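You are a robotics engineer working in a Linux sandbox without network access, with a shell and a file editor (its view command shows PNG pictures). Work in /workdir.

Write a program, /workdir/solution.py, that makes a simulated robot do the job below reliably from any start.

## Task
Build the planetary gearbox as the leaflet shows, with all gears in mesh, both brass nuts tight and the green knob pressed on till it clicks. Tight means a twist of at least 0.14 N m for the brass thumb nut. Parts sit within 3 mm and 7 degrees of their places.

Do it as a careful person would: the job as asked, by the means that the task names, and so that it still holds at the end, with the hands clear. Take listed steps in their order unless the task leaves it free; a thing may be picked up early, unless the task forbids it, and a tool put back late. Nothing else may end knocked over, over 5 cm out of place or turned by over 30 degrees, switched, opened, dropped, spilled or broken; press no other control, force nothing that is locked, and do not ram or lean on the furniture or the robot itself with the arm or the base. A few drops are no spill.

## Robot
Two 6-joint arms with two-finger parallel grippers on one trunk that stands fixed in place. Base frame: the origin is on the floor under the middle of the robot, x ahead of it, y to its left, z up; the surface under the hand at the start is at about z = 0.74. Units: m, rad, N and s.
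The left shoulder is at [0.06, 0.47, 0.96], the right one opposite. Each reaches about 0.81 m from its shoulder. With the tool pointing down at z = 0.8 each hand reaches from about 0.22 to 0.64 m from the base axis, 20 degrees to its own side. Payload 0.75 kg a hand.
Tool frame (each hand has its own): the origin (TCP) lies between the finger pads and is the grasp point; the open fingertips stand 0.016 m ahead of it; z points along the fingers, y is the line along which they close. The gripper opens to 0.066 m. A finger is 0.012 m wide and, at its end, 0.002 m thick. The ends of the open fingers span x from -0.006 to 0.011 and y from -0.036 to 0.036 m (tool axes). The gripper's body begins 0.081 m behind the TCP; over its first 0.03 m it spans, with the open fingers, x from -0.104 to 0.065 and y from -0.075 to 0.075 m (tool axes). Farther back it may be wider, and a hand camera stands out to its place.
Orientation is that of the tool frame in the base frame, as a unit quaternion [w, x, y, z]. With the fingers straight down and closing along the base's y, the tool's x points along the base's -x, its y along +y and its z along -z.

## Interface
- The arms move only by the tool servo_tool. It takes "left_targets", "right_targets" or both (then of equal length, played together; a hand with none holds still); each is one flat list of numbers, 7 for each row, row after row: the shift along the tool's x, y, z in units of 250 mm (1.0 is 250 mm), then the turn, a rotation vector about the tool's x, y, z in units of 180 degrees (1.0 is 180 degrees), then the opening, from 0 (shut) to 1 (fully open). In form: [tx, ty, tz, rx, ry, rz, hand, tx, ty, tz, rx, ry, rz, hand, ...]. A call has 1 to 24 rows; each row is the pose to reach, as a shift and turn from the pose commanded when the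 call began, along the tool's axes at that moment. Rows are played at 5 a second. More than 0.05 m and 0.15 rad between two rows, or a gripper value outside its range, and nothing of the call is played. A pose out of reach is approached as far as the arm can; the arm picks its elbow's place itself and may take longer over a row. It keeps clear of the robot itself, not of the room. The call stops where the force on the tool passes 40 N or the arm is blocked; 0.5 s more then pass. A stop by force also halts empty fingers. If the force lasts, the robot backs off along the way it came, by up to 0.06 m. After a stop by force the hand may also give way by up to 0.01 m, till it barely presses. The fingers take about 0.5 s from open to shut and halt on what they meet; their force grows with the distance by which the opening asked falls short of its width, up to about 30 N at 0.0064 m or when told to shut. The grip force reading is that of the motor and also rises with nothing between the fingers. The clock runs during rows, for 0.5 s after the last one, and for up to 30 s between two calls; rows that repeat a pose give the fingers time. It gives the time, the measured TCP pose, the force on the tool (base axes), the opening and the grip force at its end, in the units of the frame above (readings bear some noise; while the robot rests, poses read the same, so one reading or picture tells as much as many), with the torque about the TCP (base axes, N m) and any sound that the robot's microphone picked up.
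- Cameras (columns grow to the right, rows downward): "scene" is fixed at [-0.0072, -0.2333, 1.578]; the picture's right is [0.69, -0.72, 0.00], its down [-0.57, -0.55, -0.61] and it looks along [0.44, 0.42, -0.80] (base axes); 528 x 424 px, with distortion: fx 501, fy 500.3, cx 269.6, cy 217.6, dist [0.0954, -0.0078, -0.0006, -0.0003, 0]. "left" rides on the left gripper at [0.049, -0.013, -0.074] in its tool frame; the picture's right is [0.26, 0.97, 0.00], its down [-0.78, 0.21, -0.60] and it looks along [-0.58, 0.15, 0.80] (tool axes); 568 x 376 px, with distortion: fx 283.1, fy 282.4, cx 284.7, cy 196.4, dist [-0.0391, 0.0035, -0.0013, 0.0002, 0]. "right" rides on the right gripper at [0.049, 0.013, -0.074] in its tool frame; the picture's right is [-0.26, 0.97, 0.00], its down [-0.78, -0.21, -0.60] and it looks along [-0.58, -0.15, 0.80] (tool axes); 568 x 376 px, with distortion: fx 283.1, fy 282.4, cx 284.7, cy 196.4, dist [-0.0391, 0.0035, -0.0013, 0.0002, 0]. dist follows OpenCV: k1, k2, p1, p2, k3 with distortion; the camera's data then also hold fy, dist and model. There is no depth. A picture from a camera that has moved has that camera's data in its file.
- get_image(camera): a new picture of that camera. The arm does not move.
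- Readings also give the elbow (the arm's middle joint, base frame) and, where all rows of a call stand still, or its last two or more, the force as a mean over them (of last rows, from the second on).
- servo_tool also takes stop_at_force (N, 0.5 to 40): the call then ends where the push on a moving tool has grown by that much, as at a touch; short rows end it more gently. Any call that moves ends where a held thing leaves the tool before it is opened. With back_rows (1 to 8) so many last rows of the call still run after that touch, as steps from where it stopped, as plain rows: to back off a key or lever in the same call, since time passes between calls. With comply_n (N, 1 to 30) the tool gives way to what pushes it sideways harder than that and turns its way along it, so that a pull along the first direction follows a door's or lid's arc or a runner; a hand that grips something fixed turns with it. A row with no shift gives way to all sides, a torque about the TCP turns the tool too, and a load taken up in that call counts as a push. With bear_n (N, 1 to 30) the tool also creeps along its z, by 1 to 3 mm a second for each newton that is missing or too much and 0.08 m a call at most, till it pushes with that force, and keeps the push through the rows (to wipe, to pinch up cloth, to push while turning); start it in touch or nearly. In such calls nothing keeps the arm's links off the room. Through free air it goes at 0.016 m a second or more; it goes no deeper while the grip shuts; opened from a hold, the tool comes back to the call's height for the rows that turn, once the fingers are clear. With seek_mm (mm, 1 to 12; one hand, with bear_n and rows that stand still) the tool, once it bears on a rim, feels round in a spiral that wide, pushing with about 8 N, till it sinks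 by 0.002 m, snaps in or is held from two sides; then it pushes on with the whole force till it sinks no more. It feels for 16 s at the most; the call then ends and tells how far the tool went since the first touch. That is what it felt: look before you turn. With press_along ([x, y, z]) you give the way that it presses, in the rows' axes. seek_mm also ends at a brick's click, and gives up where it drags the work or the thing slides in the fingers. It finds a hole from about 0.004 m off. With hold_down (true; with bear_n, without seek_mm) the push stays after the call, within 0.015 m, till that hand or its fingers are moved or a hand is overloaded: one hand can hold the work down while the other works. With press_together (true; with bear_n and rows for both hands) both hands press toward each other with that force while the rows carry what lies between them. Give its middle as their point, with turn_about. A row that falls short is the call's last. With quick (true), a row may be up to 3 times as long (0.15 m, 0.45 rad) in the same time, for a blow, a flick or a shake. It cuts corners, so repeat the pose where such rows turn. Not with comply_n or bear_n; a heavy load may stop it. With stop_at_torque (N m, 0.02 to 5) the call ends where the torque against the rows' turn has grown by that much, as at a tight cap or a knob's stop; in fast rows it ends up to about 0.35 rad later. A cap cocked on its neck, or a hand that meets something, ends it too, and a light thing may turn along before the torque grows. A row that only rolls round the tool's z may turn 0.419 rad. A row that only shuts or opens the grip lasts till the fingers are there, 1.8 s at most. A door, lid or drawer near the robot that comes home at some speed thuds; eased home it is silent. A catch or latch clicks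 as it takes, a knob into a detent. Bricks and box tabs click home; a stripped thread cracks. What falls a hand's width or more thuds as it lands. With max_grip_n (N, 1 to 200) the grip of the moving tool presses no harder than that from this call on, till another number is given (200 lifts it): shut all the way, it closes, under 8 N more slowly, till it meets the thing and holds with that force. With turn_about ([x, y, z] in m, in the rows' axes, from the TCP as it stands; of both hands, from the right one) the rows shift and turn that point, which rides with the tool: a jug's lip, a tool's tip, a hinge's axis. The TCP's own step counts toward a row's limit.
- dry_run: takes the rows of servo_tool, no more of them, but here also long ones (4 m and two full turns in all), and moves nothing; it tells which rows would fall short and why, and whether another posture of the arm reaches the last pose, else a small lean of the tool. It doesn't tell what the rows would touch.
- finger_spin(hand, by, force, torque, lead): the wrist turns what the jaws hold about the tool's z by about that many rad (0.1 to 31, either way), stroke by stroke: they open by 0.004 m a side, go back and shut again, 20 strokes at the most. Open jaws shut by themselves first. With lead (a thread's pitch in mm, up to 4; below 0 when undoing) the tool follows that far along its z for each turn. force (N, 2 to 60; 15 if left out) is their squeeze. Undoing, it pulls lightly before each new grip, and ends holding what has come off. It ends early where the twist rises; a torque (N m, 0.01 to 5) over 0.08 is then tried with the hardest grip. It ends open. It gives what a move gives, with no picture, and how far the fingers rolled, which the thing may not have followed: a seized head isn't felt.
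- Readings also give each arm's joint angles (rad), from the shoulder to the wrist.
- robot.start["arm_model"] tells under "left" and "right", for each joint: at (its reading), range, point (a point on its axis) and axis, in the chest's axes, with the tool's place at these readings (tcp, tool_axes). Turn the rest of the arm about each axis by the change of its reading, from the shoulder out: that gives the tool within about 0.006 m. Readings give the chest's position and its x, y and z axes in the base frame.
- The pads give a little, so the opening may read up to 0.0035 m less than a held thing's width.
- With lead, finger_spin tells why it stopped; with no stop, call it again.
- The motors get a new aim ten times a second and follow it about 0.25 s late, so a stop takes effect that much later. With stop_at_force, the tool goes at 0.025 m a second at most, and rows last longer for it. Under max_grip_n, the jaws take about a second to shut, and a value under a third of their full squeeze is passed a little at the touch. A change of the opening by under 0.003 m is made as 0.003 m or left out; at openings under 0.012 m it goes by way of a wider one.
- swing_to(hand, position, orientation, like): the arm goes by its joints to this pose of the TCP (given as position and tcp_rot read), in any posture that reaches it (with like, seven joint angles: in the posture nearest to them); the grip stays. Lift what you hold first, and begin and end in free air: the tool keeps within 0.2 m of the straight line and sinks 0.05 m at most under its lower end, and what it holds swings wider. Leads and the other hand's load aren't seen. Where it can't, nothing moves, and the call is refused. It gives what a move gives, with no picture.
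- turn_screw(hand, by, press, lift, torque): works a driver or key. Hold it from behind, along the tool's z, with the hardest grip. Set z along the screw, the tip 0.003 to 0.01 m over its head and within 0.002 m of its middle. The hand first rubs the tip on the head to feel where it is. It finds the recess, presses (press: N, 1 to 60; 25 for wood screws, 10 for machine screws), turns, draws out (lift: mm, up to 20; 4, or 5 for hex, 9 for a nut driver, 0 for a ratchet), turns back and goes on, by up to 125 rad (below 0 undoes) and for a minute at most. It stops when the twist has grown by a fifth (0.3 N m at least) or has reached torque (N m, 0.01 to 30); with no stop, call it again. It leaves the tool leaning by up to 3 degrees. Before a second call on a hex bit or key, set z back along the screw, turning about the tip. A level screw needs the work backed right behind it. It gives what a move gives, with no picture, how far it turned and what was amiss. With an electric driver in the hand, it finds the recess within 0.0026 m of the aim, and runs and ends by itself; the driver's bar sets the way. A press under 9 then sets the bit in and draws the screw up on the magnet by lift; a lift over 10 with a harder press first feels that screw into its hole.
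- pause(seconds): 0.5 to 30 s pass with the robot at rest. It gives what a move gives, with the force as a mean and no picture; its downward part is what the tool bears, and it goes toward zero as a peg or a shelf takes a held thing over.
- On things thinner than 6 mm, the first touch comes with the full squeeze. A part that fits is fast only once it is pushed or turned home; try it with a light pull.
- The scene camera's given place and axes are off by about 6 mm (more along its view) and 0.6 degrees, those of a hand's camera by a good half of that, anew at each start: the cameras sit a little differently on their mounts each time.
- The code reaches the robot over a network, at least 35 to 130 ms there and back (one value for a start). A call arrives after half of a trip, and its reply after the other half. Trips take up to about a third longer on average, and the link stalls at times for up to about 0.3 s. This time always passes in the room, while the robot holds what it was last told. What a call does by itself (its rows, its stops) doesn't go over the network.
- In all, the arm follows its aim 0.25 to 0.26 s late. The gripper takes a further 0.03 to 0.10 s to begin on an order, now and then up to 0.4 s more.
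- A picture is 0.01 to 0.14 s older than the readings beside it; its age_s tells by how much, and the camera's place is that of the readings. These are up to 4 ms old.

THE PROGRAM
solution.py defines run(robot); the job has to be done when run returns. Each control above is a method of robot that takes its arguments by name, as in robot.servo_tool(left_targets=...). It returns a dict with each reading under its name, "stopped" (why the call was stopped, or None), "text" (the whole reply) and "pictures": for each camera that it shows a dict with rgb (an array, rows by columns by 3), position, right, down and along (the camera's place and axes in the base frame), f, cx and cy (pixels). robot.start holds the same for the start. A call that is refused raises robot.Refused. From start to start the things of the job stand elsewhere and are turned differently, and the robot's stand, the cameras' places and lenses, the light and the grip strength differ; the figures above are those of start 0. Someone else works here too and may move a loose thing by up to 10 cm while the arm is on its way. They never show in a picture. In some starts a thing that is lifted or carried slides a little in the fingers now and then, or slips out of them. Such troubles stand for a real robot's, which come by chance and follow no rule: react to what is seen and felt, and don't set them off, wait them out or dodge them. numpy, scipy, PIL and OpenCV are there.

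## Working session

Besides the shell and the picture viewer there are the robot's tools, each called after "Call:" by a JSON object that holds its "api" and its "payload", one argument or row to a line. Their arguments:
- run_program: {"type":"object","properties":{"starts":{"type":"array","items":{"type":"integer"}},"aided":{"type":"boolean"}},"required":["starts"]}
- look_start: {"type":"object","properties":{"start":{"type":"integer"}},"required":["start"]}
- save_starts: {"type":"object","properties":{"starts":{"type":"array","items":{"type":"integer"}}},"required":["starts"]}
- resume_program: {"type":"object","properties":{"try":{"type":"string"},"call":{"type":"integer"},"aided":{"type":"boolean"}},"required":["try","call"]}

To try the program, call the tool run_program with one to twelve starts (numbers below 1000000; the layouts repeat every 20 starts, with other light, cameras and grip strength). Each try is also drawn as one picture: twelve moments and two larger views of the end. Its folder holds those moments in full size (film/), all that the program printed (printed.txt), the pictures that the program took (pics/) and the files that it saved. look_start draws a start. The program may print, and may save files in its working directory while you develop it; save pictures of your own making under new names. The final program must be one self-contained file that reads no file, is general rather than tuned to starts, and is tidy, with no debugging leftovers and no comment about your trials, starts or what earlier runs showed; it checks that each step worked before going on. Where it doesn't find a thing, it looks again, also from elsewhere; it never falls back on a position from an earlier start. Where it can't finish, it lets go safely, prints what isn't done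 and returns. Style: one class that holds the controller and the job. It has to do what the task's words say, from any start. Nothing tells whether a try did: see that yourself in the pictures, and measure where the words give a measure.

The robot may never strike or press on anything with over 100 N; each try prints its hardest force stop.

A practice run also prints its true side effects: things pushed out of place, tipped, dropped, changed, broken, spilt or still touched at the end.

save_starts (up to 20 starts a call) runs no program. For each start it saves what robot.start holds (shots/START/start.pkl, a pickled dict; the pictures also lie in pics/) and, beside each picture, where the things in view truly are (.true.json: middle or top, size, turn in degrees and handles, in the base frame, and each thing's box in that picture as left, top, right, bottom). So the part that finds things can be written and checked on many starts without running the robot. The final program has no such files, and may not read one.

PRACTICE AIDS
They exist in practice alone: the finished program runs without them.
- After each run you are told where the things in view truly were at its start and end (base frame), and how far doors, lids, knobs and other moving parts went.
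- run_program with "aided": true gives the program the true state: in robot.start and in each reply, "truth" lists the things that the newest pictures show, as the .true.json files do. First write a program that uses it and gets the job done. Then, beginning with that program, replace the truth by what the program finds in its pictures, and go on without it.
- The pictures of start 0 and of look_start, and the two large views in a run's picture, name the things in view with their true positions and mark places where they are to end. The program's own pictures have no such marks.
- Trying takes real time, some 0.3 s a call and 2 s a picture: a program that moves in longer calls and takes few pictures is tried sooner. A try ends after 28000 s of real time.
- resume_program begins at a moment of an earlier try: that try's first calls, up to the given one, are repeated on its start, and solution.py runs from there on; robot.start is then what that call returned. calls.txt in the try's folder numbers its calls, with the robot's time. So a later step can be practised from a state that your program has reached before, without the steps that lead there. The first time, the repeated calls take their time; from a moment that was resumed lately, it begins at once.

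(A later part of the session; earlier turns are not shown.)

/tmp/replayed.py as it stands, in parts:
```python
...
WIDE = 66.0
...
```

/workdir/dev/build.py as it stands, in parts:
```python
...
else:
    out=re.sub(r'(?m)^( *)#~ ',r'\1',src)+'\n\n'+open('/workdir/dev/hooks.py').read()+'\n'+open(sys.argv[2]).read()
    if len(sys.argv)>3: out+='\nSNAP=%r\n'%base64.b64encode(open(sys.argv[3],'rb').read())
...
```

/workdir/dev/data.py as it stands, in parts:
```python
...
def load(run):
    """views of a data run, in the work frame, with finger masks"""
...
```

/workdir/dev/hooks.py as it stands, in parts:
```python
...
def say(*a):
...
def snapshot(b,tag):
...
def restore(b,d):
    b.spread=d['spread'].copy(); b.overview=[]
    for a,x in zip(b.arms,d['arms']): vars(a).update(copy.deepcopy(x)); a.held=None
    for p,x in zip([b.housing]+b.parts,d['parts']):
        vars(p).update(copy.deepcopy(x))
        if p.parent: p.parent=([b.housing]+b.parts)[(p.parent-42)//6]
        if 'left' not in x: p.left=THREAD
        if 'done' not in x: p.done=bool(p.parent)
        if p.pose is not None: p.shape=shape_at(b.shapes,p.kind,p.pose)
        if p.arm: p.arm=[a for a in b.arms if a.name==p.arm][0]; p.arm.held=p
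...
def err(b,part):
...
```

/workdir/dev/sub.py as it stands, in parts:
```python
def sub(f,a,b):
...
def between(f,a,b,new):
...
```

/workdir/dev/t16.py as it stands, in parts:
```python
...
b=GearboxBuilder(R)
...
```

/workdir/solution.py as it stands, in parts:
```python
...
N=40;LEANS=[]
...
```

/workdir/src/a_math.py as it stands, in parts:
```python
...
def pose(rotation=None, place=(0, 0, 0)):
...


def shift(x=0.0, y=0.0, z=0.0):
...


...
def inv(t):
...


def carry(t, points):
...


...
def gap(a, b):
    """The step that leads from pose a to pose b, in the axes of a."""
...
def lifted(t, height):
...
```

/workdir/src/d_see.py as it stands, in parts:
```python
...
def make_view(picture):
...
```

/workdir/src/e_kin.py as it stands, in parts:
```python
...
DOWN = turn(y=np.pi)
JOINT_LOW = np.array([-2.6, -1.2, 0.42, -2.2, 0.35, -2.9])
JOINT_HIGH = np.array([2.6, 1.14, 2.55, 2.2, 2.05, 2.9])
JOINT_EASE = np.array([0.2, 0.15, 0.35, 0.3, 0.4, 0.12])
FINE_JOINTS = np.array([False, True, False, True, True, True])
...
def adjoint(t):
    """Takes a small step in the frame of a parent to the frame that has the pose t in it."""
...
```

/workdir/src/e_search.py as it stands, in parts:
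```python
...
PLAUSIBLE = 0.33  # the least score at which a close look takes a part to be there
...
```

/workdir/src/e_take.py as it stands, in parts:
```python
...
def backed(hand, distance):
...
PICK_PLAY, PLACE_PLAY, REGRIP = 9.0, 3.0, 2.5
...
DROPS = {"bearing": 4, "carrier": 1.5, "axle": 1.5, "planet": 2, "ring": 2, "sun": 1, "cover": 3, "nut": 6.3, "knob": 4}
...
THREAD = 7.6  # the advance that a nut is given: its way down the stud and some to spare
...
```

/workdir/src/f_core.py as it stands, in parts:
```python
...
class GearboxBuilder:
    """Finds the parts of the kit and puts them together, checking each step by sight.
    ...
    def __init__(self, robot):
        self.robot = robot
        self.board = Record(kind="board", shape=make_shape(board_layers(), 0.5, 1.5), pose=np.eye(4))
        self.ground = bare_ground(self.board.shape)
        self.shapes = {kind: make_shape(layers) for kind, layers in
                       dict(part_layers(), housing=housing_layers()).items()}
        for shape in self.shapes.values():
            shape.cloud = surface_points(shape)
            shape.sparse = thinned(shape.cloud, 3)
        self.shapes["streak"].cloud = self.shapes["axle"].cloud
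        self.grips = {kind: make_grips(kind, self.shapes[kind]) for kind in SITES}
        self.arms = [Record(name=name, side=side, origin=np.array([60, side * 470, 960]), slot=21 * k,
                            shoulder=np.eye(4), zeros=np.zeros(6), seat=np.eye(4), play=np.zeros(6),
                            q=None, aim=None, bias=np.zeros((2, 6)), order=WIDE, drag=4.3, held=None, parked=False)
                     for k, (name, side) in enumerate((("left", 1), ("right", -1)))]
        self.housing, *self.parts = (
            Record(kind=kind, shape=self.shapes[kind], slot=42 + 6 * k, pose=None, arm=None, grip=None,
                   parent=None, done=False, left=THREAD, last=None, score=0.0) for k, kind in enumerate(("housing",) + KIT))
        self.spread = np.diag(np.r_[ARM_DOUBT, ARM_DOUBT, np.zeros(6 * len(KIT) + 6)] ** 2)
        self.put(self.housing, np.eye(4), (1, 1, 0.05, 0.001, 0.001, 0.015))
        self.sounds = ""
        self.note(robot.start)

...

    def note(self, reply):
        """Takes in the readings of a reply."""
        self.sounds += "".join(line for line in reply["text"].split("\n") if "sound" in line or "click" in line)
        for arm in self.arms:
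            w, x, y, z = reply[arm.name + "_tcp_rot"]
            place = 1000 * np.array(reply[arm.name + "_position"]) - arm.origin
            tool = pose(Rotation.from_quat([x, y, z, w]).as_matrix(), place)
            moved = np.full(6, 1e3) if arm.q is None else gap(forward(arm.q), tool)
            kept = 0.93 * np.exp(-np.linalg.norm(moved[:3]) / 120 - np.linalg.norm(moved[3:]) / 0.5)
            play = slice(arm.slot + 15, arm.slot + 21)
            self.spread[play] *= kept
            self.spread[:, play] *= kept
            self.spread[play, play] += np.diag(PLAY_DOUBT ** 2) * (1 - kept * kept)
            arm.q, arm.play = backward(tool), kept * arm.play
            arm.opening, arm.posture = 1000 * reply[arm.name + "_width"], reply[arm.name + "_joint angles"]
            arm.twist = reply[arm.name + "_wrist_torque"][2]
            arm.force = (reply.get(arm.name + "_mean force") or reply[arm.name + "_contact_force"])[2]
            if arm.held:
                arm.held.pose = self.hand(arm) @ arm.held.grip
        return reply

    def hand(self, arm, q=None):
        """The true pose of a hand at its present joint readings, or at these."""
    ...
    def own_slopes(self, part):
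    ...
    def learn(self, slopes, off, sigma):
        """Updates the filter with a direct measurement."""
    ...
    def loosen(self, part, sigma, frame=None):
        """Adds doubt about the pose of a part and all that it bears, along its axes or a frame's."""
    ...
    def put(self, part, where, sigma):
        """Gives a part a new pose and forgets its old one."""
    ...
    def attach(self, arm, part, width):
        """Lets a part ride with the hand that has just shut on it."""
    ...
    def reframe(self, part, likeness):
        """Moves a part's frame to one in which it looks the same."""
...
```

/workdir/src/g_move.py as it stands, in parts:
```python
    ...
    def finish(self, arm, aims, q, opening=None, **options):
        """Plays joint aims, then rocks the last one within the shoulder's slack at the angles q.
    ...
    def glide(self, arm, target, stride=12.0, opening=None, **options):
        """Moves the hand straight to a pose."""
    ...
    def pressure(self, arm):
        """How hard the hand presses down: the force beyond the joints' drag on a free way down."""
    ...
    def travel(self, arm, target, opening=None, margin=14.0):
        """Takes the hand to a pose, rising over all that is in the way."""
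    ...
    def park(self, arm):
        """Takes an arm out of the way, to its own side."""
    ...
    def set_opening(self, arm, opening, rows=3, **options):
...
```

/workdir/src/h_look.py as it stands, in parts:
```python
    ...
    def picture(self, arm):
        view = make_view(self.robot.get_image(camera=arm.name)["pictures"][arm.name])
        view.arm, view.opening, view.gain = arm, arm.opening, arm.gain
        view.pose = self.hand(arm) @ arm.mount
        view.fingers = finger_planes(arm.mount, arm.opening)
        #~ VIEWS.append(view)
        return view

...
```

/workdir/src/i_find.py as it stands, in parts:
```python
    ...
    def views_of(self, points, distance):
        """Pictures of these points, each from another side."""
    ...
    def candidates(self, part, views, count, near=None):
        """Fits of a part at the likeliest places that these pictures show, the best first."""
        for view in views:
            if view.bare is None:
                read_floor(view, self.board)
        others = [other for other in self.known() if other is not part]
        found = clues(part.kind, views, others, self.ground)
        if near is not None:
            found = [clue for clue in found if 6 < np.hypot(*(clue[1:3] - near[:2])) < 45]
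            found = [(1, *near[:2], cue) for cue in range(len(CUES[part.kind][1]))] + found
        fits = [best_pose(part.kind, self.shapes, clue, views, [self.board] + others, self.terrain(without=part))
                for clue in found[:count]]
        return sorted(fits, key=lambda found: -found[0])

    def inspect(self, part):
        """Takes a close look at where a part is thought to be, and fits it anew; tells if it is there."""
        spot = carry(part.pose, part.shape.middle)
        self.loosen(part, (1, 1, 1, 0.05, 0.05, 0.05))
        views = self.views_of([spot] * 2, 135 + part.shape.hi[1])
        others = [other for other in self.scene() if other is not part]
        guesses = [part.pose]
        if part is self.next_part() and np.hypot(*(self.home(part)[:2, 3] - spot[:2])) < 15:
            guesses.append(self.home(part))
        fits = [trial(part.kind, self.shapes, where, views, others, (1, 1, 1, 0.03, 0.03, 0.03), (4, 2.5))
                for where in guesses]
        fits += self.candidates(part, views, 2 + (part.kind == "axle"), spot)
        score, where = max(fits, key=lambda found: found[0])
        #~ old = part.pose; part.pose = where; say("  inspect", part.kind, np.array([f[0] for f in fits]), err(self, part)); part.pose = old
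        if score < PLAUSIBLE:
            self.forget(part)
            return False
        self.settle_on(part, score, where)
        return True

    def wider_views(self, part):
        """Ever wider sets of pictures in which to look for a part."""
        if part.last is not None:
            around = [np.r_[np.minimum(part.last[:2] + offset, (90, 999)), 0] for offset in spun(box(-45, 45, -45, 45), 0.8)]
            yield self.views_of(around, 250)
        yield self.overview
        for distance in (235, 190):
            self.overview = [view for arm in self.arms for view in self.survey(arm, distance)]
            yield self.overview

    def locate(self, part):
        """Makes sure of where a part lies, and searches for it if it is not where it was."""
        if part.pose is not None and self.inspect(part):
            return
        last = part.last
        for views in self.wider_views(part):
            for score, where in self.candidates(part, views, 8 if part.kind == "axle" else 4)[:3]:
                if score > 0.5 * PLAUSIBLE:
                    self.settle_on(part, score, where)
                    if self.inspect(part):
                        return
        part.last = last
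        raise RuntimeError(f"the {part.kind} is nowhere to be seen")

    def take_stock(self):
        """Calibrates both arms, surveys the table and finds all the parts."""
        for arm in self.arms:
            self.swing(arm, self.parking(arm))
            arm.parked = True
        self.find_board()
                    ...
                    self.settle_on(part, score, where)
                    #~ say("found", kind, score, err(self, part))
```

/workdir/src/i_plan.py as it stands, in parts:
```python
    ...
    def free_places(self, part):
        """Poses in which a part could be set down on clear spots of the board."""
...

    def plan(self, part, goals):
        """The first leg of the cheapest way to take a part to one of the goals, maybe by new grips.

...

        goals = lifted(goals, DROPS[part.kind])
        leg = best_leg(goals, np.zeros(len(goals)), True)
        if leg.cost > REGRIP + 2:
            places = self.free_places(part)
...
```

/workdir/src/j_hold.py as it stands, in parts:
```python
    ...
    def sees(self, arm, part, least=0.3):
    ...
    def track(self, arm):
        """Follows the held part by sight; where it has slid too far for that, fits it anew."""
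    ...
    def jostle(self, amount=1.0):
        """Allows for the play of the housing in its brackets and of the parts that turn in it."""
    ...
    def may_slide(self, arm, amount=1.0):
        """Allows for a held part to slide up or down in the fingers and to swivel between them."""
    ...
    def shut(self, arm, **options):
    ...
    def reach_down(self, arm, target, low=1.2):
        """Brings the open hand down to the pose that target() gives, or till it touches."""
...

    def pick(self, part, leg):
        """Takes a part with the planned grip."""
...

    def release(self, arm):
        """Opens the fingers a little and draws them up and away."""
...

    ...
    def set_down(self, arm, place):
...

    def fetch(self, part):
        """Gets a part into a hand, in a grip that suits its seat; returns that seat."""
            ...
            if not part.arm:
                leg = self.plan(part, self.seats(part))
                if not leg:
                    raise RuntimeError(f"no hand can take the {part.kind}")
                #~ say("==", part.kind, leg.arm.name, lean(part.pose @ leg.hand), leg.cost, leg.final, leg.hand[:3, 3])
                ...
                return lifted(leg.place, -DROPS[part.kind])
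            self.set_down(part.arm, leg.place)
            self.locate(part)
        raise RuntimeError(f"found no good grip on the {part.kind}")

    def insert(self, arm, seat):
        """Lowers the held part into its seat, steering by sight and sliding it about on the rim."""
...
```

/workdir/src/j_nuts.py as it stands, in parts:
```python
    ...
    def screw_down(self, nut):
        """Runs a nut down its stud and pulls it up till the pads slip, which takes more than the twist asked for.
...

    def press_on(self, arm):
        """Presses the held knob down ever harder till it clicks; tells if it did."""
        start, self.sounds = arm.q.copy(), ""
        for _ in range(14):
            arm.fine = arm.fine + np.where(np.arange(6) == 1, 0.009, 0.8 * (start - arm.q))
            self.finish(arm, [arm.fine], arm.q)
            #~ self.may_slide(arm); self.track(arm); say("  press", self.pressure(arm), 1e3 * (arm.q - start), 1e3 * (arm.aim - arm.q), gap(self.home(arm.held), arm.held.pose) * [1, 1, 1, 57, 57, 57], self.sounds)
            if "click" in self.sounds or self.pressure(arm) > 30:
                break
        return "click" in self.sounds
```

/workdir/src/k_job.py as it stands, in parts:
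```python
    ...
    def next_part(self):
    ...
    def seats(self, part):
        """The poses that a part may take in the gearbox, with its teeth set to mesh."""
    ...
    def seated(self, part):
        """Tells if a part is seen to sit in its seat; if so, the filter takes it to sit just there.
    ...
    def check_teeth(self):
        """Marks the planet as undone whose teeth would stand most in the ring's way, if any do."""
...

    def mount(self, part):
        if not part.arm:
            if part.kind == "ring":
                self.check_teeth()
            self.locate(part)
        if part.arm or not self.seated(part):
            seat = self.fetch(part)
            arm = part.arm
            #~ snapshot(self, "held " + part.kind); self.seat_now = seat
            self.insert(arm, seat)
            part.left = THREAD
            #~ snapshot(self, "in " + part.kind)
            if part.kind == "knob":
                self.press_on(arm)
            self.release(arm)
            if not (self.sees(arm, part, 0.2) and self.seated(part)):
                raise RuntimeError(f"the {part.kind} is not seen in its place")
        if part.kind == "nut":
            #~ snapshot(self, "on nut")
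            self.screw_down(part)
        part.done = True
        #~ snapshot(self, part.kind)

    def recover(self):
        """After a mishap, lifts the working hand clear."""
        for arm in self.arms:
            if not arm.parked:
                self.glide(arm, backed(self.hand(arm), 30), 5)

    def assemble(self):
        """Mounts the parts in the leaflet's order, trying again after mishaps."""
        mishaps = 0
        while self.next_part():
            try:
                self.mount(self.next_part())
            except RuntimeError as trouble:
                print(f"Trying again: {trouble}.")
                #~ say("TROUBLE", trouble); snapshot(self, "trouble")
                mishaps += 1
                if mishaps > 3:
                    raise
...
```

```bash
cd /workdir; python - <<'EOF'
import pickle,glob,collections
C=collections.Counter()
for f in glob.glob('runs/0[123]*/tape.pkl'):
    for name,k,r in pickle.load(open(f,'rb'))['log']:
        if not isinstance(r,str) and r.get('heard'): C[name,str(r['heard'])]+=1
print(C)
EOF
PYTHONPATH=dev:$PYTHONPATH python - <<'EOF'
from sub import *
sub('src/f_core.py','''        self.sounds += "".join(line for line in reply["text"].split("\\n") if "sound" in line or "click" in line)
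''','''        self.listen(reply)
''')
sub('src/f_core.py','''    def note(self, reply):''','''    def listen(self, reply):
        self.clicked |= any(word in str(reply.get("heard")) for word in ("snap", "click"))
        #~ if reply.get("heard"): say("HEARD", reply["heard"])
        return reply

    def note(self, reply):''')
sub('src/f_core.py','''        self.sounds = ""
''','''        self.clicked, self.phantoms = False, []
''')
sub('src/h_look.py','view = make_view(self.robot.get_image(camera=arm.name)["pictures"][arm.name])','view = make_view(self.listen(self.robot.get_image(camera=arm.name))["pictures"][arm.name])')
between('src/j_nuts.py','    def press_on(self, arm):',None,'''    def press_on(self, arm):
        """Presses the held knob down ever harder, till it clicks; the shoulder presses, the rest stays put."""
        start = arm.q.copy()
        for _ in range(12):
            if self.clicked or self.pressure(arm) > 28:
                break
            arm.fine = arm.fine + np.where(np.arange(6) == 1, 0.009, 0.4 * (start - arm.q))
            if self.finish(arm, [arm.fine], arm.q):
                break
            #~ say("  press", self.pressure(arm), self.clicked)
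''')
between('src/j_hold.py','    def pick(self, part, leg):','    def release(self, arm):','''    def grasp(self, part, leg):
        """Shuts the fingers on a part with the planned grip."""
        arm = leg.arm
        self.travel(arm, backed(part.pose @ leg.hand, 32), min(WIDE, leg.width + PICK_PLAY + 1))
        self.loosen(part, (0.5, 0.5, 0.02, 0, 0, 0.02))
        there = self.sees(arm, part, 0.22)
        if there:
            self.glide(arm, backed(part.pose @ leg.hand, 16))
        if not there or not self.sees(arm, part, 0.22):
            raise RuntimeError(f"the {part.kind} is not where it was")
        self.reach_down(arm, lambda: part.pose @ leg.hand)
        self.sees(arm, part)
        #~ say("  at", gap(part.pose @ leg.hand, self.hand(arm)) * [1, 1, 1, 57, 57, 57])
        self.shut(arm)
        #~ say("  shut", arm.opening, leg.width, gap(part.pose @ leg.hand, self.hand(arm)) * [1, 1, 1, 57, 57, 57])
        if not leg.width - 3.8 < arm.opening < leg.width + 1.5:
            if arm.opening < 2:
                self.phantoms.append((part.kind, carry(part.pose, part.shape.middle)))
            self.set_opening(arm, min(WIDE, leg.width + PICK_PLAY))
            raise RuntimeError(f"the fingers did not close on the {part.kind} as planned")
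        self.attach(arm, part, leg.width)
        self.loosen(part, (0.15, 1.5, 0.1, 0.03, 0.003, 0.05), self.hand(arm) @ shift(z=-2))
        self.learn(adjoint(inv(part.grip))[[1, 3]] @ self.own_slopes(part),
                   gap(np.eye(4), inv(leg.hand @ part.grip))[[1, 3]], (0.25, 0.015))

    def pick(self, part, leg):
        part.parent = None
        self.grasp(part, leg)
        self.glide(leg.arm, backed(self.hand(leg.arm), 25), 5)
        self.may_slide(leg.arm, 2)
        part.score *= 0.6
        self.track(leg.arm)
        #~ say("  grip", leg.arm.opening, gap(leg.hand, inv(part.grip)) * [1, 1, 1, 57, 57, 57])

''')
sub('src/i_find.py','''                for clue in found[:count]]
        return sorted(fits, key=lambda found: -found[0])
''','''                for clue in found[:count]]
        return sorted((found for found in fits if not self.phantom(part, found[1])), key=lambda found: -found[0])

    def phantom(self, part, where):
        """Tells if the fingers have twice shut on nothing where a part seems to lie."""
        middle = carry(where, part.shape.middle)
        return sum(kind == part.kind and np.linalg.norm(spot - middle) < 10 for kind, spot in self.phantoms) > 1
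''')
sub('src/i_find.py','if score < PLAUSIBLE:\n            self.forget','if score < PLAUSIBLE or self.phantom(part, where):\n            self.forget')
sub('src/i_find.py','''                    #~ say("found", kind, score, err(self, part))
''','''                    #~ say("found", kind, score, err(self, part))
        for part in self.parts:
            if part.score < 1.1 * PLAUSIBLE:
                self.locate(part, thorough=False)
''')
sub('src/i_find.py','''    def wider_views(self, part):''','''    def wider_views(self, part, thorough):''')
sub('src/i_find.py','if part.last is not None:\n            around','if thorough and part.last is not None:\n            around')
sub('src/i_find.py','for distance in (235, 190):','for distance in (235, 190) * thorough:')
sub('src/i_find.py','''    def locate(self, part):
        """Makes sure of where a part lies, and searches for it if it is not where it was."""
        if part.pose is not None and self.inspect(part):
            return
        last = part.last
        for views in self.wider_views(part):''','''    def locate(self, part, thorough=True):
        """Makes sure of where a part lies, and searches for it if it is not there; tells if it was found."""
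        if part.pose is not None and self.inspect(part):
            return True
        last = part.last
        for views in self.wider_views(part, thorough):''')
sub('src/i_find.py','''                    if self.inspect(part):
                        return
        part.last = last
        raise RuntimeError(f"the {part.kind} is nowhere to be seen")
''','''                    if self.inspect(part):
                        return True
        part.last = last
        return False

    def find(self, part):
        if not self.locate(part):
            raise RuntimeError(f"the {part.kind} is nowhere to be seen")
''')
sub('src/j_hold.py','''            self.set_down(part.arm, leg.place)
            self.locate(part)
''','''            self.set_down(part.arm, leg.place)
            self.find(part)
''')
sub('src/j_hold.py','''    def fetch(self, part):''','''    def put_aside(self, arm):
        """Sets the held part down on a clear spot of the board."""
        leg = self.plan(arm.held, self.free_places(arm.held), False)
        if not leg:
            raise RuntimeError(f"there is no room to put the {arm.held.kind} down")
        self.reframe(arm.held, inv(leg.likeness))
        self.set_down(arm, leg.place)

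    def fetch(self, part):''')
sub('src/j_hold.py','''                leg = self.plan(part, self.seats(part))
                if not leg:
                    raise RuntimeError(f"no hand''','''                leg = self.plan(part, lifted(self.seats(part), DROPS[part.kind]))
                if not leg:
                    raise RuntimeError(f"no hand''')
sub('src/j_hold.py','''            leg = self.plan(part, self.seats(part))
            if not leg:
                raise RuntimeError(f"the {part.kind} cannot''','''            leg = self.plan(part, lifted(self.seats(part), DROPS[part.kind]))
            if not leg:
                raise RuntimeError(f"the {part.kind} cannot''')
sub('src/j_hold.py','self.free_places(arm.held), False)','lifted(self.free_places(arm.held), 1), regrip=False)')
sub('src/i_plan.py','def plan(self, part, goals):','def plan(self, part, goals, regrip=True):')
sub('src/i_plan.py','''        goals = lifted(goals, DROPS[part.kind])
''','')
sub('src/i_plan.py','if leg.cost > REGRIP + 2:','if regrip and leg.cost > REGRIP + 2:')
between('src/k_job.py','    def mount(self, part):',None,'''    def mount(self, part):
        """Takes a part from wherever it is to its place in the gearbox, and makes it fast there."""
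        if part.kind == "ring":
            self.check_teeth()
        self.find(part)
        if not self.seated(part):
            seat = self.fetch(part)
            arm, part.left, self.clicked = part.arm, THREAD, False
            #~ snapshot(self, "held " + part.kind); self.seat_now = seat
            self.insert(arm, seat)
            #~ snapshot(self, "in " + part.kind)
            if part.kind == "knob":
                self.press_on(arm)
            self.release(arm)
            if not (self.sees(arm, part, 0.2) and self.seated(part)):
                raise RuntimeError(f"the {part.kind} is not seen in its place")
        if part.kind == "nut":
            #~ snapshot(self, "on nut")
            self.screw_down(part)
        if part.kind == "knob" and not self.clicked:
            self.press_again(part)
        part.done = True
        #~ snapshot(self, part.kind)

    def press_again(self, knob):
        """Takes a new grip on the knob where it sits, and presses it."""
        leg = self.plan(knob, knob.pose[None], regrip=False)
        if leg:
            self.grasp(knob, leg)
            self.press_on(leg.arm)
            self.release(leg.arm)
        if not self.clicked:
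            raise RuntimeError("the knob has not clicked")

    def clear_hands(self):
        """Lifts the working hand away, and has it put down what it holds."""
        for arm in self.arms:
            if not arm.parked:
                if not arm.held and arm.order < 5:
                    self.set_opening(arm, min(WIDE, arm.opening + 8))
                self.glide(arm, backed(self.hand(arm), 30), 5)
            if arm.held:
                self.may_slide(arm, 3)
                self.track(arm)
                self.put_aside(arm)

    def assemble(self):
        """Mounts the parts in the leaflet's order, trying again after mishaps."""
        mishaps, shaken = [], False
        while self.next_part():
            part = self.next_part()
            try:
                if shaken:
                    self.clear_hands()
                shaken = False
                self.mount(part)
            except (RuntimeError, self.robot.Refused) as trouble:
                #~ say("TROUBLE", trouble); snapshot(self, "trouble")
                mishaps, shaken = mishaps + [part.slot], True
                if mishaps.count(part.slot) > 5 or len(mishaps) > 20:
                    raise
                print(f"Trying again: {trouble}.")

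    def unseen(self):
        """The parts on top of the gearbox that a last look does not show in their places."""
        self.jostle(2)
        views = self.views_of([carry(self.housing.pose, (0, 0, 50))] * 2, 190)
        return [part for part in self.parts if part.kind in ("ring", "cover", "nut", "knob")
                and max(view.scores.get(id(part), (0, 0))[0] for view in views) < 0.2]

    def build(self):
        """Does the whole job, leaves the hands clear and says how it went."""
        try:
            self.take_stock()
            #~ snapshot(self, "found")
            self.assemble()
            for part in self.unseen():
                part.done = False
        except (RuntimeError, self.robot.Refused) as trouble:
            print(f"Giving up: {trouble}.")
        finally:
            self.withdraw()
            undone = [part.kind for part in self.parts if not part.done]
            print(f"Not done: {', '.join(undone)}." if undone else "The gearbox is built.")

    def withdraw(self):
        """Lets go of whatever is held, and parks both arms."""
        for _ in range(3):
            try:
                self.clear_hands()
                for arm in self.arms:
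                    if not arm.parked:
                        self.park(arm)
                return
            except (RuntimeError, self.robot.Refused) as trouble:
                print(f"While withdrawing: {trouble}.")


def run(robot):
    GearboxBuilder(robot).build()
''')
sub('src/e_kin.py','JOINT_LOW = np.array([-2.6, -1.2, 0.42,','JOINT_LOW = np.array([-2.6, -1.2, 0.47,')
sub('src/e_kin.py','JOINT_EASE = np.array([0.2, 0.15, 0.35,','JOINT_EASE = np.array([0.2, 0.15, 0.42,')
sub('dev/hooks.py',"b.spread=d['spread'].copy(); b.overview=[]","b.spread=d['spread'].copy(); b.overview=[]; b.take_stock=lambda:None")
EOF
cat > dev/e_all.py <<'EOF'
def experiment(b): b.build()
EOF
python dev/build.py dev dev/e_all.py
nproc
```

```text
Counter({('servo_tool', 'snap'): 1})
2179 lines
2
```

Call:
{"api": "run_program", "payload": {
  "starts": [101,102,103,104,106,107,108,109],
  "aided": true
}}

```text
start 101: the program ran to its end; ended at 657 s after 459 calls; force stops 0; side effects: gear axle1 is still touched; picture: runs/033_start101/film.png
truly, at the start (base frame, m): black ball bearing middle [0.539, 0.305, 0.744], turned -107.0 degrees; teal planet carrier middle [0.453, 0.267, 0.76], turned 88.0 degrees; steel planet axle middle [0.53, 0.09, 0.764], turned -21.0 degrees; orange planet gear middle [0.459, -0.164, 0.759], turned -11.0 degrees; steel planet axle middle [0.426, -0.009, 0.745], turned -88.0 degrees; orange planet gear middle [0.531, -0.195, 0.759], turned -70.0 degrees; steel planet axle middle [0.432, 0.041, 0.745], turned 91.0 degrees; orange planet gear middle [0.542, -0.273, 0.759], turned 85.0 degrees; grey ring gear middle [0.634, 0.188, 0.759], turned 83.0 degrees; yellow sun gear middle [0.507, -0.383, 0.763], turned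 -83.0 degrees; white gearbox cover middle [0.642, -0.225, 0.758], turned -90.0 degrees; brass thumb nut middle [0.411, -0.056, 0.746], turned 10.0 degrees; brass thumb nut middle [0.436, -0.247, 0.749], turned -2.0 degrees; green drive knob middle [0.434, -0.338, 0.753], turned 147.0 degrees; black gearbox housing middle [0.58, -0.03, 0.779], turned -90.0 degrees; gearbox kit board middle [0.58, -0.03, 0.75], turned -90.0 degrees
truly, at the end (base frame, m): black ball bearing middle [0.58, -0.029, 0.762], turned -56.0 degrees; teal planet carrier middle [0.581, -0.036, 0.768], turned -168.0 degrees; steel planet axle middle [0.551, -0.02, 0.78], turned 65.0 degrees; orange planet gear middle [0.459, -0.164, 0.759], turned -11.0 degrees; steel planet axle middle [0.583, -0.071, 0.993], turned 176.0 degrees; orange planet gear middle [0.531, -0.195, 0.759], turned -70.0 degrees; steel planet axle middle [0.432, 0.041, 0.745], turned 91.0 degrees; orange planet gear middle [0.542, -0.273, 0.759], turned 85.0 degrees; grey ring gear middle [0.634, 0.188, 0.759], turned 83.0 degrees; yellow sun gear middle [0.507, -0.383, 0.763], turned -83.0 degrees; white gearbox cover middle [0.642, -0.225, 0.758], turned -90.0 degrees; brass thumb nut middle [0.411, -0.056, 0.746], turned 10.0 degrees; brass thumb nut middle [0.436, -0.247, 0.749], turned -2.0 degrees; green drive knob middle [0.434, -0.338, 0.753], turned 148.0 degrees; black gearbox housing middle [0.579, -0.029, 0.779], turned -90.0 degrees; gearbox kit board middle [0.58, -0.03, 0.75], turned -90.0 degrees
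Trying again: the bearing is not seen in its place.
Trying again: the axle is not where it was.
Trying again: the axle does not go in.
Trying again: there is no room to put the axle down.
Trying again: there is no room to put the axle down.
Trying again: there is no room to put the axle down.
Giving up: there is no room to put the axle down.
While withdrawing: there is no room to put the axle down.
While withdrawing: there is no room to put the axle down.
While withdrawing: there is no room to put the axle down.
Not done: axle, axle, planet, planet, planet, ring, sun, cover, nut, nut, knob.
calls 459 cpu 96

start 102: the program ran to its end; ended at 379 s after 200 calls; force stops 0; side effects: none; picture: runs/033_start102/film.png
truly, at the start (base frame, m): black ball bearing middle [0.39, 0.182, 0.756], turned 21.0 degrees; teal planet carrier middle [0.286, 0.288, 0.75], turned 98.0 degrees; steel planet axle middle [0.278, 0.216, 0.745], turned -79.0 degrees; orange planet gear middle [0.294, 0.056, 0.756], turned 142.0 degrees; steel planet axle middle [0.395, 0.217, 0.764], turned 73.0 degrees; orange planet gear middle [0.395, -0.105, 0.759], turned -90.0 degrees; steel planet axle middle [0.441, 0.218, 0.764], turned -116.0 degrees; orange planet gear middle [0.395, -0.16, 0.759], turned -90.0 degrees; grey ring gear middle [0.484, 0.319, 0.759], turned -25.0 degrees; yellow sun gear middle [0.382, -0.32, 0.753], turned 171.0 degrees; white gearbox cover middle [0.513, -0.151, 0.758], turned -16.0 degrees; brass thumb nut middle [0.461, -0.043, 0.758], turned -172.0 degrees; brass thumb nut middle [0.281, -0.153, 0.746], turned -102.0 degrees; green drive knob middle [0.348, -0.211, 0.759], turned 179.0 degrees; black gearbox housing middle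 [0.43, 0.07, 0.779], turned -90.0 degrees; gearbox kit board middle [0.43, 0.07, 0.75], turned -90.0 degrees
truly, at the end (base frame, m): teal planet carrier middle [0.286, 0.29, 0.75], turned 94.0 degrees; steel planet axle middle [0.278, 0.216, 0.745], turned -79.0 degrees; orange planet gear middle [0.395, -0.16, 0.759], turned -90.0 degrees; grey ring gear middle [0.484, 0.319, 0.759], turned -25.0 degrees; yellow sun gear middle [0.382, -0.32, 0.753], turned 171.0 degrees; white gearbox cover middle [0.513, -0.151, 0.758], turned -16.0 degrees; brass thumb nut middle [0.281, -0.153, 0.746], turned -102.0 degrees; green drive knob middle [0.348, -0.211, 0.759], turned 179.0 degrees; blue cloth middle [0.614, 0.515, 0.763], its own corners [[0.537, 0.538, 0.741], [0.544, 0.426, 0.747], [0.691, 0.549, 0.741], [0.598, 0.576, 0.758]], 21% lying open
Trying again: the fingers did not close on the carrier as planned.
Trying again: the fingers did not close on the carrier as planned.
Trying again: the fingers did not close on the carrier as planned.
Trying again: the fingers did not close on the carrier as planned.
Trying again: the fingers did not close on the carrier as planned.
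Giving up: the fingers did not close on the carrier as planned.
Not done: carrier, axle, axle, axle, planet, planet, planet, ring, sun, cover, nut, nut, knob.
calls 200 cpu 64

start 103: the program ran to its end; ended at 449 s after 244 calls; force stops 8, the hardest at 55 N; side effects: none; picture: runs/033_start103/film.png
truly, at the start (base frame, m): black ball bearing middle [0.295, 0.188, 0.752], turned -175.0 degrees; teal planet carrier middle [0.341, 0.35, 0.76], turned 6.0 degrees; steel planet axle middle [0.369, 0.176, 0.764], turned 114.0 degrees; orange planet gear middle [0.285, 0.026, 0.753], turned -158.0 degrees; steel planet axle middle [0.387, 0.248, 0.764], turned 117.0 degrees; orange planet gear middle [0.395, -0.105, 0.759], turned -90.0 degrees; steel planet axle middle [0.374, 0.408, 0.752], turned -31.0 degrees; orange planet gear middle [0.28, -0.123, 0.747], turned -153.0 degrees; grey ring gear middle [0.511, 0.342, 0.759], turned 85.0 degrees; yellow sun gear middle [0.373, -0.276, 0.763], turned -112.0 degrees; white gearbox cover middle [0.492, -0.125, 0.758], turned -90.0 degrees; brass thumb nut middle [0.374, -0.042, 0.758], turned 99.0 degrees; brass thumb nut middle [0.342, -0.149, 0.758], turned -13.0 degrees; green drive knob middle [0.282, -0.203, 0.747], turned 146.0 degrees; black gearbox housing middle [0.43, 0.07, 0.779], turned -90.0 degrees; gearbox kit board middle [0.43, 0.07, 0.75], turned -90.0 degrees
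truly, at the end (base frame, m): black ball bearing middle [0.282, 0.217, 0.744], turned 162.0 degrees; steel planet axle middle [0.369, 0.176, 0.764], turned 114.0 degrees; orange planet gear middle [0.285, 0.026, 0.753], turned -159.0 degrees; orange planet gear middle [0.28, -0.123, 0.747], turned -153.0 degrees; yellow sun gear middle [0.373, -0.276, 0.763], turned -112.0 degrees; white gearbox cover middle [0.492, -0.125, 0.758], turned -90.0 degrees; brass thumb nut middle [0.374, -0.042, 0.758], turned 99.0 degrees; green drive knob middle [0.282, -0.203, 0.747], turned 146.0 degrees; gearbox kit board middle [0.43, 0.07, 0.75], turned -90.0 degrees; black gearbox housing middle [0.43, 0.069, 0.779], turned -90.0 degrees
Trying again: the fingers did not close on the bearing as planned.
Trying again: the bearing is not where it was.
Trying again: it found no way there; nothing moved.
Trying again: the fingers did not close on the bearing as planned.
Trying again: the fingers did not close on the bearing as planned.
Giving up: it found no way there; nothing moved.
Not done: bearing, carrier, axle, axle, axle, planet, planet, planet, ring, sun, cover, nut, nut, knob.
calls 244 cpu 81

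start 104: the program did not end by itself; ended at 1103 s after 604 calls; force stops 0; side effects: none; picture: runs/033_start104/film.png
truly, at the start (base frame, m): black ball bearing middle [0.465, 0.132, 0.756], turned 77.0 degrees; teal planet carrier middle [0.387, 0.128, 0.749], turned 167.0 degrees; steel planet axle middle [0.518, 0.296, 0.752], turned -96.0 degrees; orange planet gear middle [0.495, -0.15, 0.759], turned -90.0 degrees; steel planet axle middle [0.39, 0.014, 0.752], turned 32.0 degrees; orange planet gear middle [0.44, -0.297, 0.759], turned -68.0 degrees; steel planet axle middle [0.555, 0.075, 0.764], turned 145.0 degrees; orange planet gear middle [0.495, -0.26, 0.759], turned -90.0 degrees; grey ring gear middle [0.618, 0.174, 0.759], turned 155.0 degrees; yellow sun gear middle [0.515, -0.4, 0.763], turned 159.0 degrees; white gearbox cover middle [0.592, -0.225, 0.758], turned -90.0 degrees; brass thumb nut middle [0.435, -0.131, 0.758], turned 47.0 degrees; brass thumb nut middle [0.386, -0.269, 0.746], turned -178.0 degrees; green drive knob middle [0.394, -0.209, 0.756], turned -2.0 degrees; black gearbox housing middle [0.53, -0.03, 0.779], turned -90.0 degrees; gearbox kit board middle [0.53, -0.03, 0.75], turned -90.0 degrees
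truly, at the end (base frame, m): black ball bearing middle [0.53, -0.03, 0.762], turned 150.0 degrees; teal planet carrier middle [0.526, -0.051, 0.769], turned -83.0 degrees; steel planet axle middle [0.535, -0.061, 0.777], turned -97.0 degrees; orange planet gear middle [0.495, -0.15, 0.759], turned -90.0 degrees; steel planet axle middle [0.39, 0.014, 0.752], turned 32.0 degrees; orange planet gear middle [0.44, -0.297, 0.759], turned -68.0 degrees; steel planet axle middle [0.503, -0.024, 0.78], turned 135.0 degrees; orange planet gear middle [0.495, -0.26, 0.759], turned -90.0 degrees; grey ring gear middle [0.618, 0.174, 0.759], turned 155.0 degrees; yellow sun gear middle [0.515, -0.4, 0.763], turned 159.0 degrees; white gearbox cover middle [0.592, -0.225, 0.758], turned -90.0 degrees; brass thumb nut middle [0.435, -0.131, 0.758], turned 47.0 degrees; brass thumb nut middle [0.386, -0.269, 0.746], turned -178.0 degrees; black gearbox housing middle [0.53, -0.03, 0.779], turned -90.0 degrees; gearbox kit board middle [0.53, -0.03, 0.75], turned -90.0 degrees; leaflet middle [0.821, -0.043, 0.873], turned -91.0 degrees
Trying again: the bearing is not seen in its place.
Trying again: the axle is not seen in its place.
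Trying again: the axle is not seen in its place.
Trying again: the axle is nowhere to be seen.
Trying again: the axle is nowhere to be seen.
Trying again: the axle is nowhere to be seen.

start 106: the program ran to its end; ended at 2664 s after 1363 calls; force stops 24, the hardest at 40 N; side effects: none; picture: runs/033_start106/film.png
truly, at the start (base frame, m): black ball bearing middle [0.596, 0.426, 0.756], turned 56.0 degrees; teal planet carrier middle [0.454, 0.246, 0.76], turned -174.0 degrees; steel planet axle middle [0.405, 0.375, 0.745], turned 87.0 degrees; orange planet gear middle [0.537, 0.01, 0.759], turned -169.0 degrees; steel planet axle middle [0.563, 0.226, 0.764], turned -117.0 degrees; orange planet gear middle [0.545, -0.055, 0.759], turned -90.0 degrees; steel planet axle middle [0.439, 0.084, 0.752], turned 101.0 degrees; orange planet gear middle [0.525, -0.129, 0.759], turned -126.0 degrees; grey ring gear middle [0.642, 0.315, 0.759], turned -90.0 degrees; yellow sun gear middle [0.473, -0.191, 0.775], turned -82.0 degrees; white gearbox cover middle [0.642, -0.075, 0.758], turned -90.0 degrees; brass thumb nut middle [0.477, 0.004, 0.758], turned 83.0 degrees; brass thumb nut middle [0.436, -0.143, 0.746], turned 87.0 degrees; green drive knob middle [0.433, -0.086, 0.753], turned -123.0 degrees; black gearbox housing middle [0.58, 0.12, 0.779], turned -90.0 degrees
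truly, at the end (base frame, m): teal planet carrier middle [0.586, 0.117, 0.767], turned -119.0 degrees; orange planet gear middle [0.605, 0.106, 0.783], turned -167.0 degrees; orange planet gear middle [0.554, 0.105, 0.783], turned -108.0 degrees; orange planet gear middle [0.578, 0.15, 0.783], turned 133.0 degrees; grey ring gear middle [0.579, 0.12, 0.783], turned -90.0 degrees; yellow sun gear middle [0.579, 0.12, 0.792], turned -115.0 degrees; white gearbox cover middle [0.58, 0.12, 0.796], turned -90.0 degrees; brass thumb nut middle [0.58, 0.182, 0.807], turned -117.0 degrees; brass thumb nut middle [0.58, 0.058, 0.805], turned 118.0 degrees; green drive knob middle [0.426, -0.085, 0.747], turned -124.0 degrees; black gearbox housing middle [0.58, 0.12, 0.779], turned -90.0 degrees; gearbox kit board middle [0.58, 0.12, 0.75], turned -90.0 degrees; leaflet middle [0.881, 0.138, 0.873], turned -105.0 degrees; blue cloth middle [0.764, 0.565, 0.763], its own corners [[0.687, 0.588, 0.741], [0.694, 0.476, 0.747], [0.841, 0.599, 0.741], [0.748, 0.626, 0.758]], 21% lying open
Trying again: the bearing is not seen in its place.
Trying again: the fingers did not close on the carrier as planned.
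Trying again: the fingers did not close on the carrier as planned.
Trying again: the axle is not seen in its place.
Trying again: a planet's teeth are in the ring's way.
Trying again: the cover slipped out of the fingers.
Trying again: the fingers did not close on the nut.
Trying again: the fingers did not close on the nut.
Trying again: the fingers did not close on the nut.
Trying again: the fingers did not close on the nut.
Trying again: the fingers did not close on the nut.
Giving up: the nut is not on its stud.
Not done: nut, knob.
calls 1363 cpu 274

start 107: the program did not end by itself; ended at 1603 s after 1014 calls; force stops 0; side effects: none; picture: runs/033_start107/film.png
truly, at the start (base frame, m): black ball bearing middle [0.535, 0.215, 0.756], turned -90.0 degrees; teal planet carrier middle [0.468, 0.399, 0.752], turned -138.0 degrees; steel planet axle middle [0.434, 0.071, 0.745], turned 142.0 degrees; orange planet gear middle [0.545, -0.05, 0.759], turned -90.0 degrees; steel planet axle middle [0.461, 0.279, 0.764], turned -37.0 degrees; orange planet gear middle [0.55, -0.161, 0.759], turned 156.0 degrees; steel planet axle middle [0.534, 0.173, 0.764], turned -5.0 degrees; orange planet gear middle [0.49, -0.114, 0.759], turned 42.0 degrees; grey ring gear middle [0.649, 0.236, 0.759], turned 11.0 degrees; yellow sun gear middle [0.598, -0.29, 0.763], turned 154.0 degrees; white gearbox cover middle [0.669, -0.147, 0.758], turned -58.0 degrees; brass thumb nut middle [0.459, -0.038, 0.758], turned -10.0 degrees; brass thumb nut middle [0.441, -0.076, 0.749], turned 91.0 degrees; green drive knob middle [0.473, -0.188, 0.759], turned -2.0 degrees; black gearbox housing middle [0.58, 0.07, 0.779], turned -90.0 degrees; gearbox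 kit board middle [0.58, 0.07, 0.75], turned -90.0 degrees
truly, at the end (base frame, m): teal planet carrier middle [0.573, 0.07, 0.767], turned 84.0 degrees; steel planet axle middle [0.593, 0.042, 0.78], turned -150.0 degrees; orange planet gear middle [0.598, 0.094, 0.783], turned -66.0 degrees; steel planet axle middle [0.598, 0.094, 0.78], turned -176.0 degrees; orange planet gear middle [0.551, 0.072, 0.783], turned -153.0 degrees; steel planet axle middle [0.551, 0.072, 0.78], turned -72.0 degrees; orange planet gear middle [0.593, 0.042, 0.783], turned 27.0 degrees; grey ring gear middle [0.581, 0.069, 0.783], turned 90.0 degrees; yellow sun gear middle [0.598, -0.29, 0.763], turned 154.0 degrees; white gearbox cover middle [0.669, -0.147, 0.758], turned -58.0 degrees; brass thumb nut middle [0.459, -0.038, 0.758], turned -10.0 degrees; brass thumb nut middle [0.44, -0.076, 0.749], turned 90.0 degrees; green drive knob middle [0.473, -0.188, 0.759], turned -2.0 degrees; leaflet middle [0.878, -0.032, 0.873], turned -92.0 degrees; black gearbox housing middle [0.581, 0.069, 0.779], turned -90.0 degrees; gearbox kit board middle [0.58, 0.07, 0.75], turned -90.0 degrees
Trying again: the bearing does not go in.
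Trying again: the bearing does not go in.
Trying again: the bearing is not seen in its place.
Trying again: the axle is not seen in its place.
Trying again: the planet is not where it was.

start 108: the program ran to its end; ended at 2352 s after 1213 calls; force stops 0; side effects: none; picture: runs/033_start108/film.png
truly, at the start (base frame, m): black ball bearing middle [0.475, 0.193, 0.756], turned 27.0 degrees; teal planet carrier middle [0.49, 0.396, 0.76], turned -3.0 degrees; steel planet axle middle [0.571, 0.382, 0.764], turned 81.0 degrees; orange planet gear middle [0.389, 0.029, 0.754], turned 12.0 degrees; steel planet axle middle [0.413, 0.397, 0.752], turned 48.0 degrees; orange planet gear middle [0.437, -0.179, 0.759], turned 149.0 degrees; steel planet axle middle [0.413, 0.37, 0.764], turned 74.0 degrees; orange planet gear middle [0.606, -0.182, 0.759], turned 31.0 degrees; grey ring gear middle [0.627, 0.221, 0.759], turned -176.0 degrees; yellow sun gear middle [0.416, -0.282, 0.763], turned 53.0 degrees; white gearbox cover middle [0.629, -0.083, 0.758], turned 180.0 degrees; brass thumb nut middle [0.391, -0.041, 0.75], turned 105.0 degrees; brass thumb nut middle [0.385, -0.214, 0.746], turned 162.0 degrees; green drive knob middle [0.39, -0.118, 0.754], turned -107.0 degrees; black gearbox housing middle [0.53, 0.07, 0.779], turned -90.0 degrees; gearbox kit board middle [0.53, 0.07, 0.75], turned -90.0 degrees
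truly, at the end (base frame, m): orange planet gear middle [0.547, 0.095, 0.783], turned -65.0 degrees; orange planet gear middle [0.5, 0.074, 0.783], turned 87.0 degrees; grey ring gear middle [0.53, 0.07, 0.783], turned -90.0 degrees; yellow sun gear middle [0.53, 0.071, 0.792], turned -52.0 degrees; white gearbox cover middle [0.53, 0.071, 0.796], turned -90.0 degrees; brass thumb nut middle [0.53, 0.133, 0.805], turned 165.0 degrees; brass thumb nut middle [0.53, 0.009, 0.805], turned 164.0 degrees; green drive knob middle [0.53, 0.071, 0.812], turned 100.0 degrees
Trying again: the bearing is not seen in its place.
Trying again: the ring slipped out of the fingers.
Trying again: the knob is not seen in its place.
The gearbox is built.
calls 1213 cpu 246

start 109: the program did not end by itself; ended at 750 s after 410 calls; force stops 0; side effects: none; picture: runs/033_start109/film.png
truly, at the start (base frame, m): black ball bearing middle [0.366, 0.331, 0.756], turned 91.0 degrees; teal planet carrier middle [0.375, 0.258, 0.762], turned -33.0 degrees; steel planet axle middle [0.451, 0.309, 0.764], turned -76.0 degrees; orange planet gear middle [0.395, -0.1, 0.759], turned -90.0 degrees; steel planet axle middle [0.277, 0.212, 0.745], turned -111.0 degrees; orange planet gear middle [0.375, -0.203, 0.759], turned -45.0 degrees; steel planet axle middle [0.29, 0.321, 0.752], turned -127.0 degrees; orange planet gear middle [0.276, -0.134, 0.747], turned -105.0 degrees; grey ring gear middle [0.492, 0.215, 0.759], turned -90.0 degrees; yellow sun gear middle [0.323, -0.358, 0.757], turned 2.0 degrees; white gearbox cover middle [0.52, -0.224, 0.758], turned 63.0 degrees; brass thumb nut middle [0.308, -0.089, 0.758], turned -176.0 degrees;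 brass thumb nut middle [0.288, -0.241, 0.746], turned 116.0 degrees; green drive knob middle [0.321, -0.196, 0.759], turned 85.0 degrees; black gearbox housing middle [0.43, 0.02, 0.779], turned -90.0 degrees; gearbox kit board middle [0.43, 0.02, 0.75], turned -90.0 degrees
truly, at the end (base frame, m): teal planet carrier middle [0.435, 0.015, 0.767], turned -137.0 degrees; steel planet axle middle [0.439, 0.049, 0.78], turned 78.0 degrees; orange planet gear middle [0.395, -0.1, 0.759], turned -90.0 degrees; steel planet axle middle [0.277, 0.212, 0.745], turned -111.0 degrees; orange planet gear middle [0.375, -0.203, 0.759], turned -45.0 degrees; steel planet axle middle [0.401, 0.014, 0.78], turned 108.0 degrees; orange planet gear middle [0.276, -0.134, 0.747], turned -105.0 degrees; grey ring gear middle [0.492, 0.215, 0.759], turned -90.0 degrees; yellow sun gear middle [0.323, -0.358, 0.757], turned 2.0 degrees; white gearbox cover middle [0.52, -0.224, 0.758], turned 63.0 degrees; brass thumb nut middle [0.308, -0.089, 0.758], turned -176.0 degrees; brass thumb nut middle [0.288, -0.241, 0.746], turned 116.0 degrees; green drive knob middle [0.321, -0.196, 0.759], turned 85.0 degrees; blue cloth middle [0.614, 0.465, 0.763], its own corners [[0.537, 0.489, 0.741], [0.544, 0.376, 0.747], [0.691, 0.499, 0.741], [0.598, 0.527, 0.758]], 21% lying open
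Trying again: the axle is not seen in its place.
Trying again: the axle is nowhere to be seen.
Trying again: the axle is nowhere to be seen.
```

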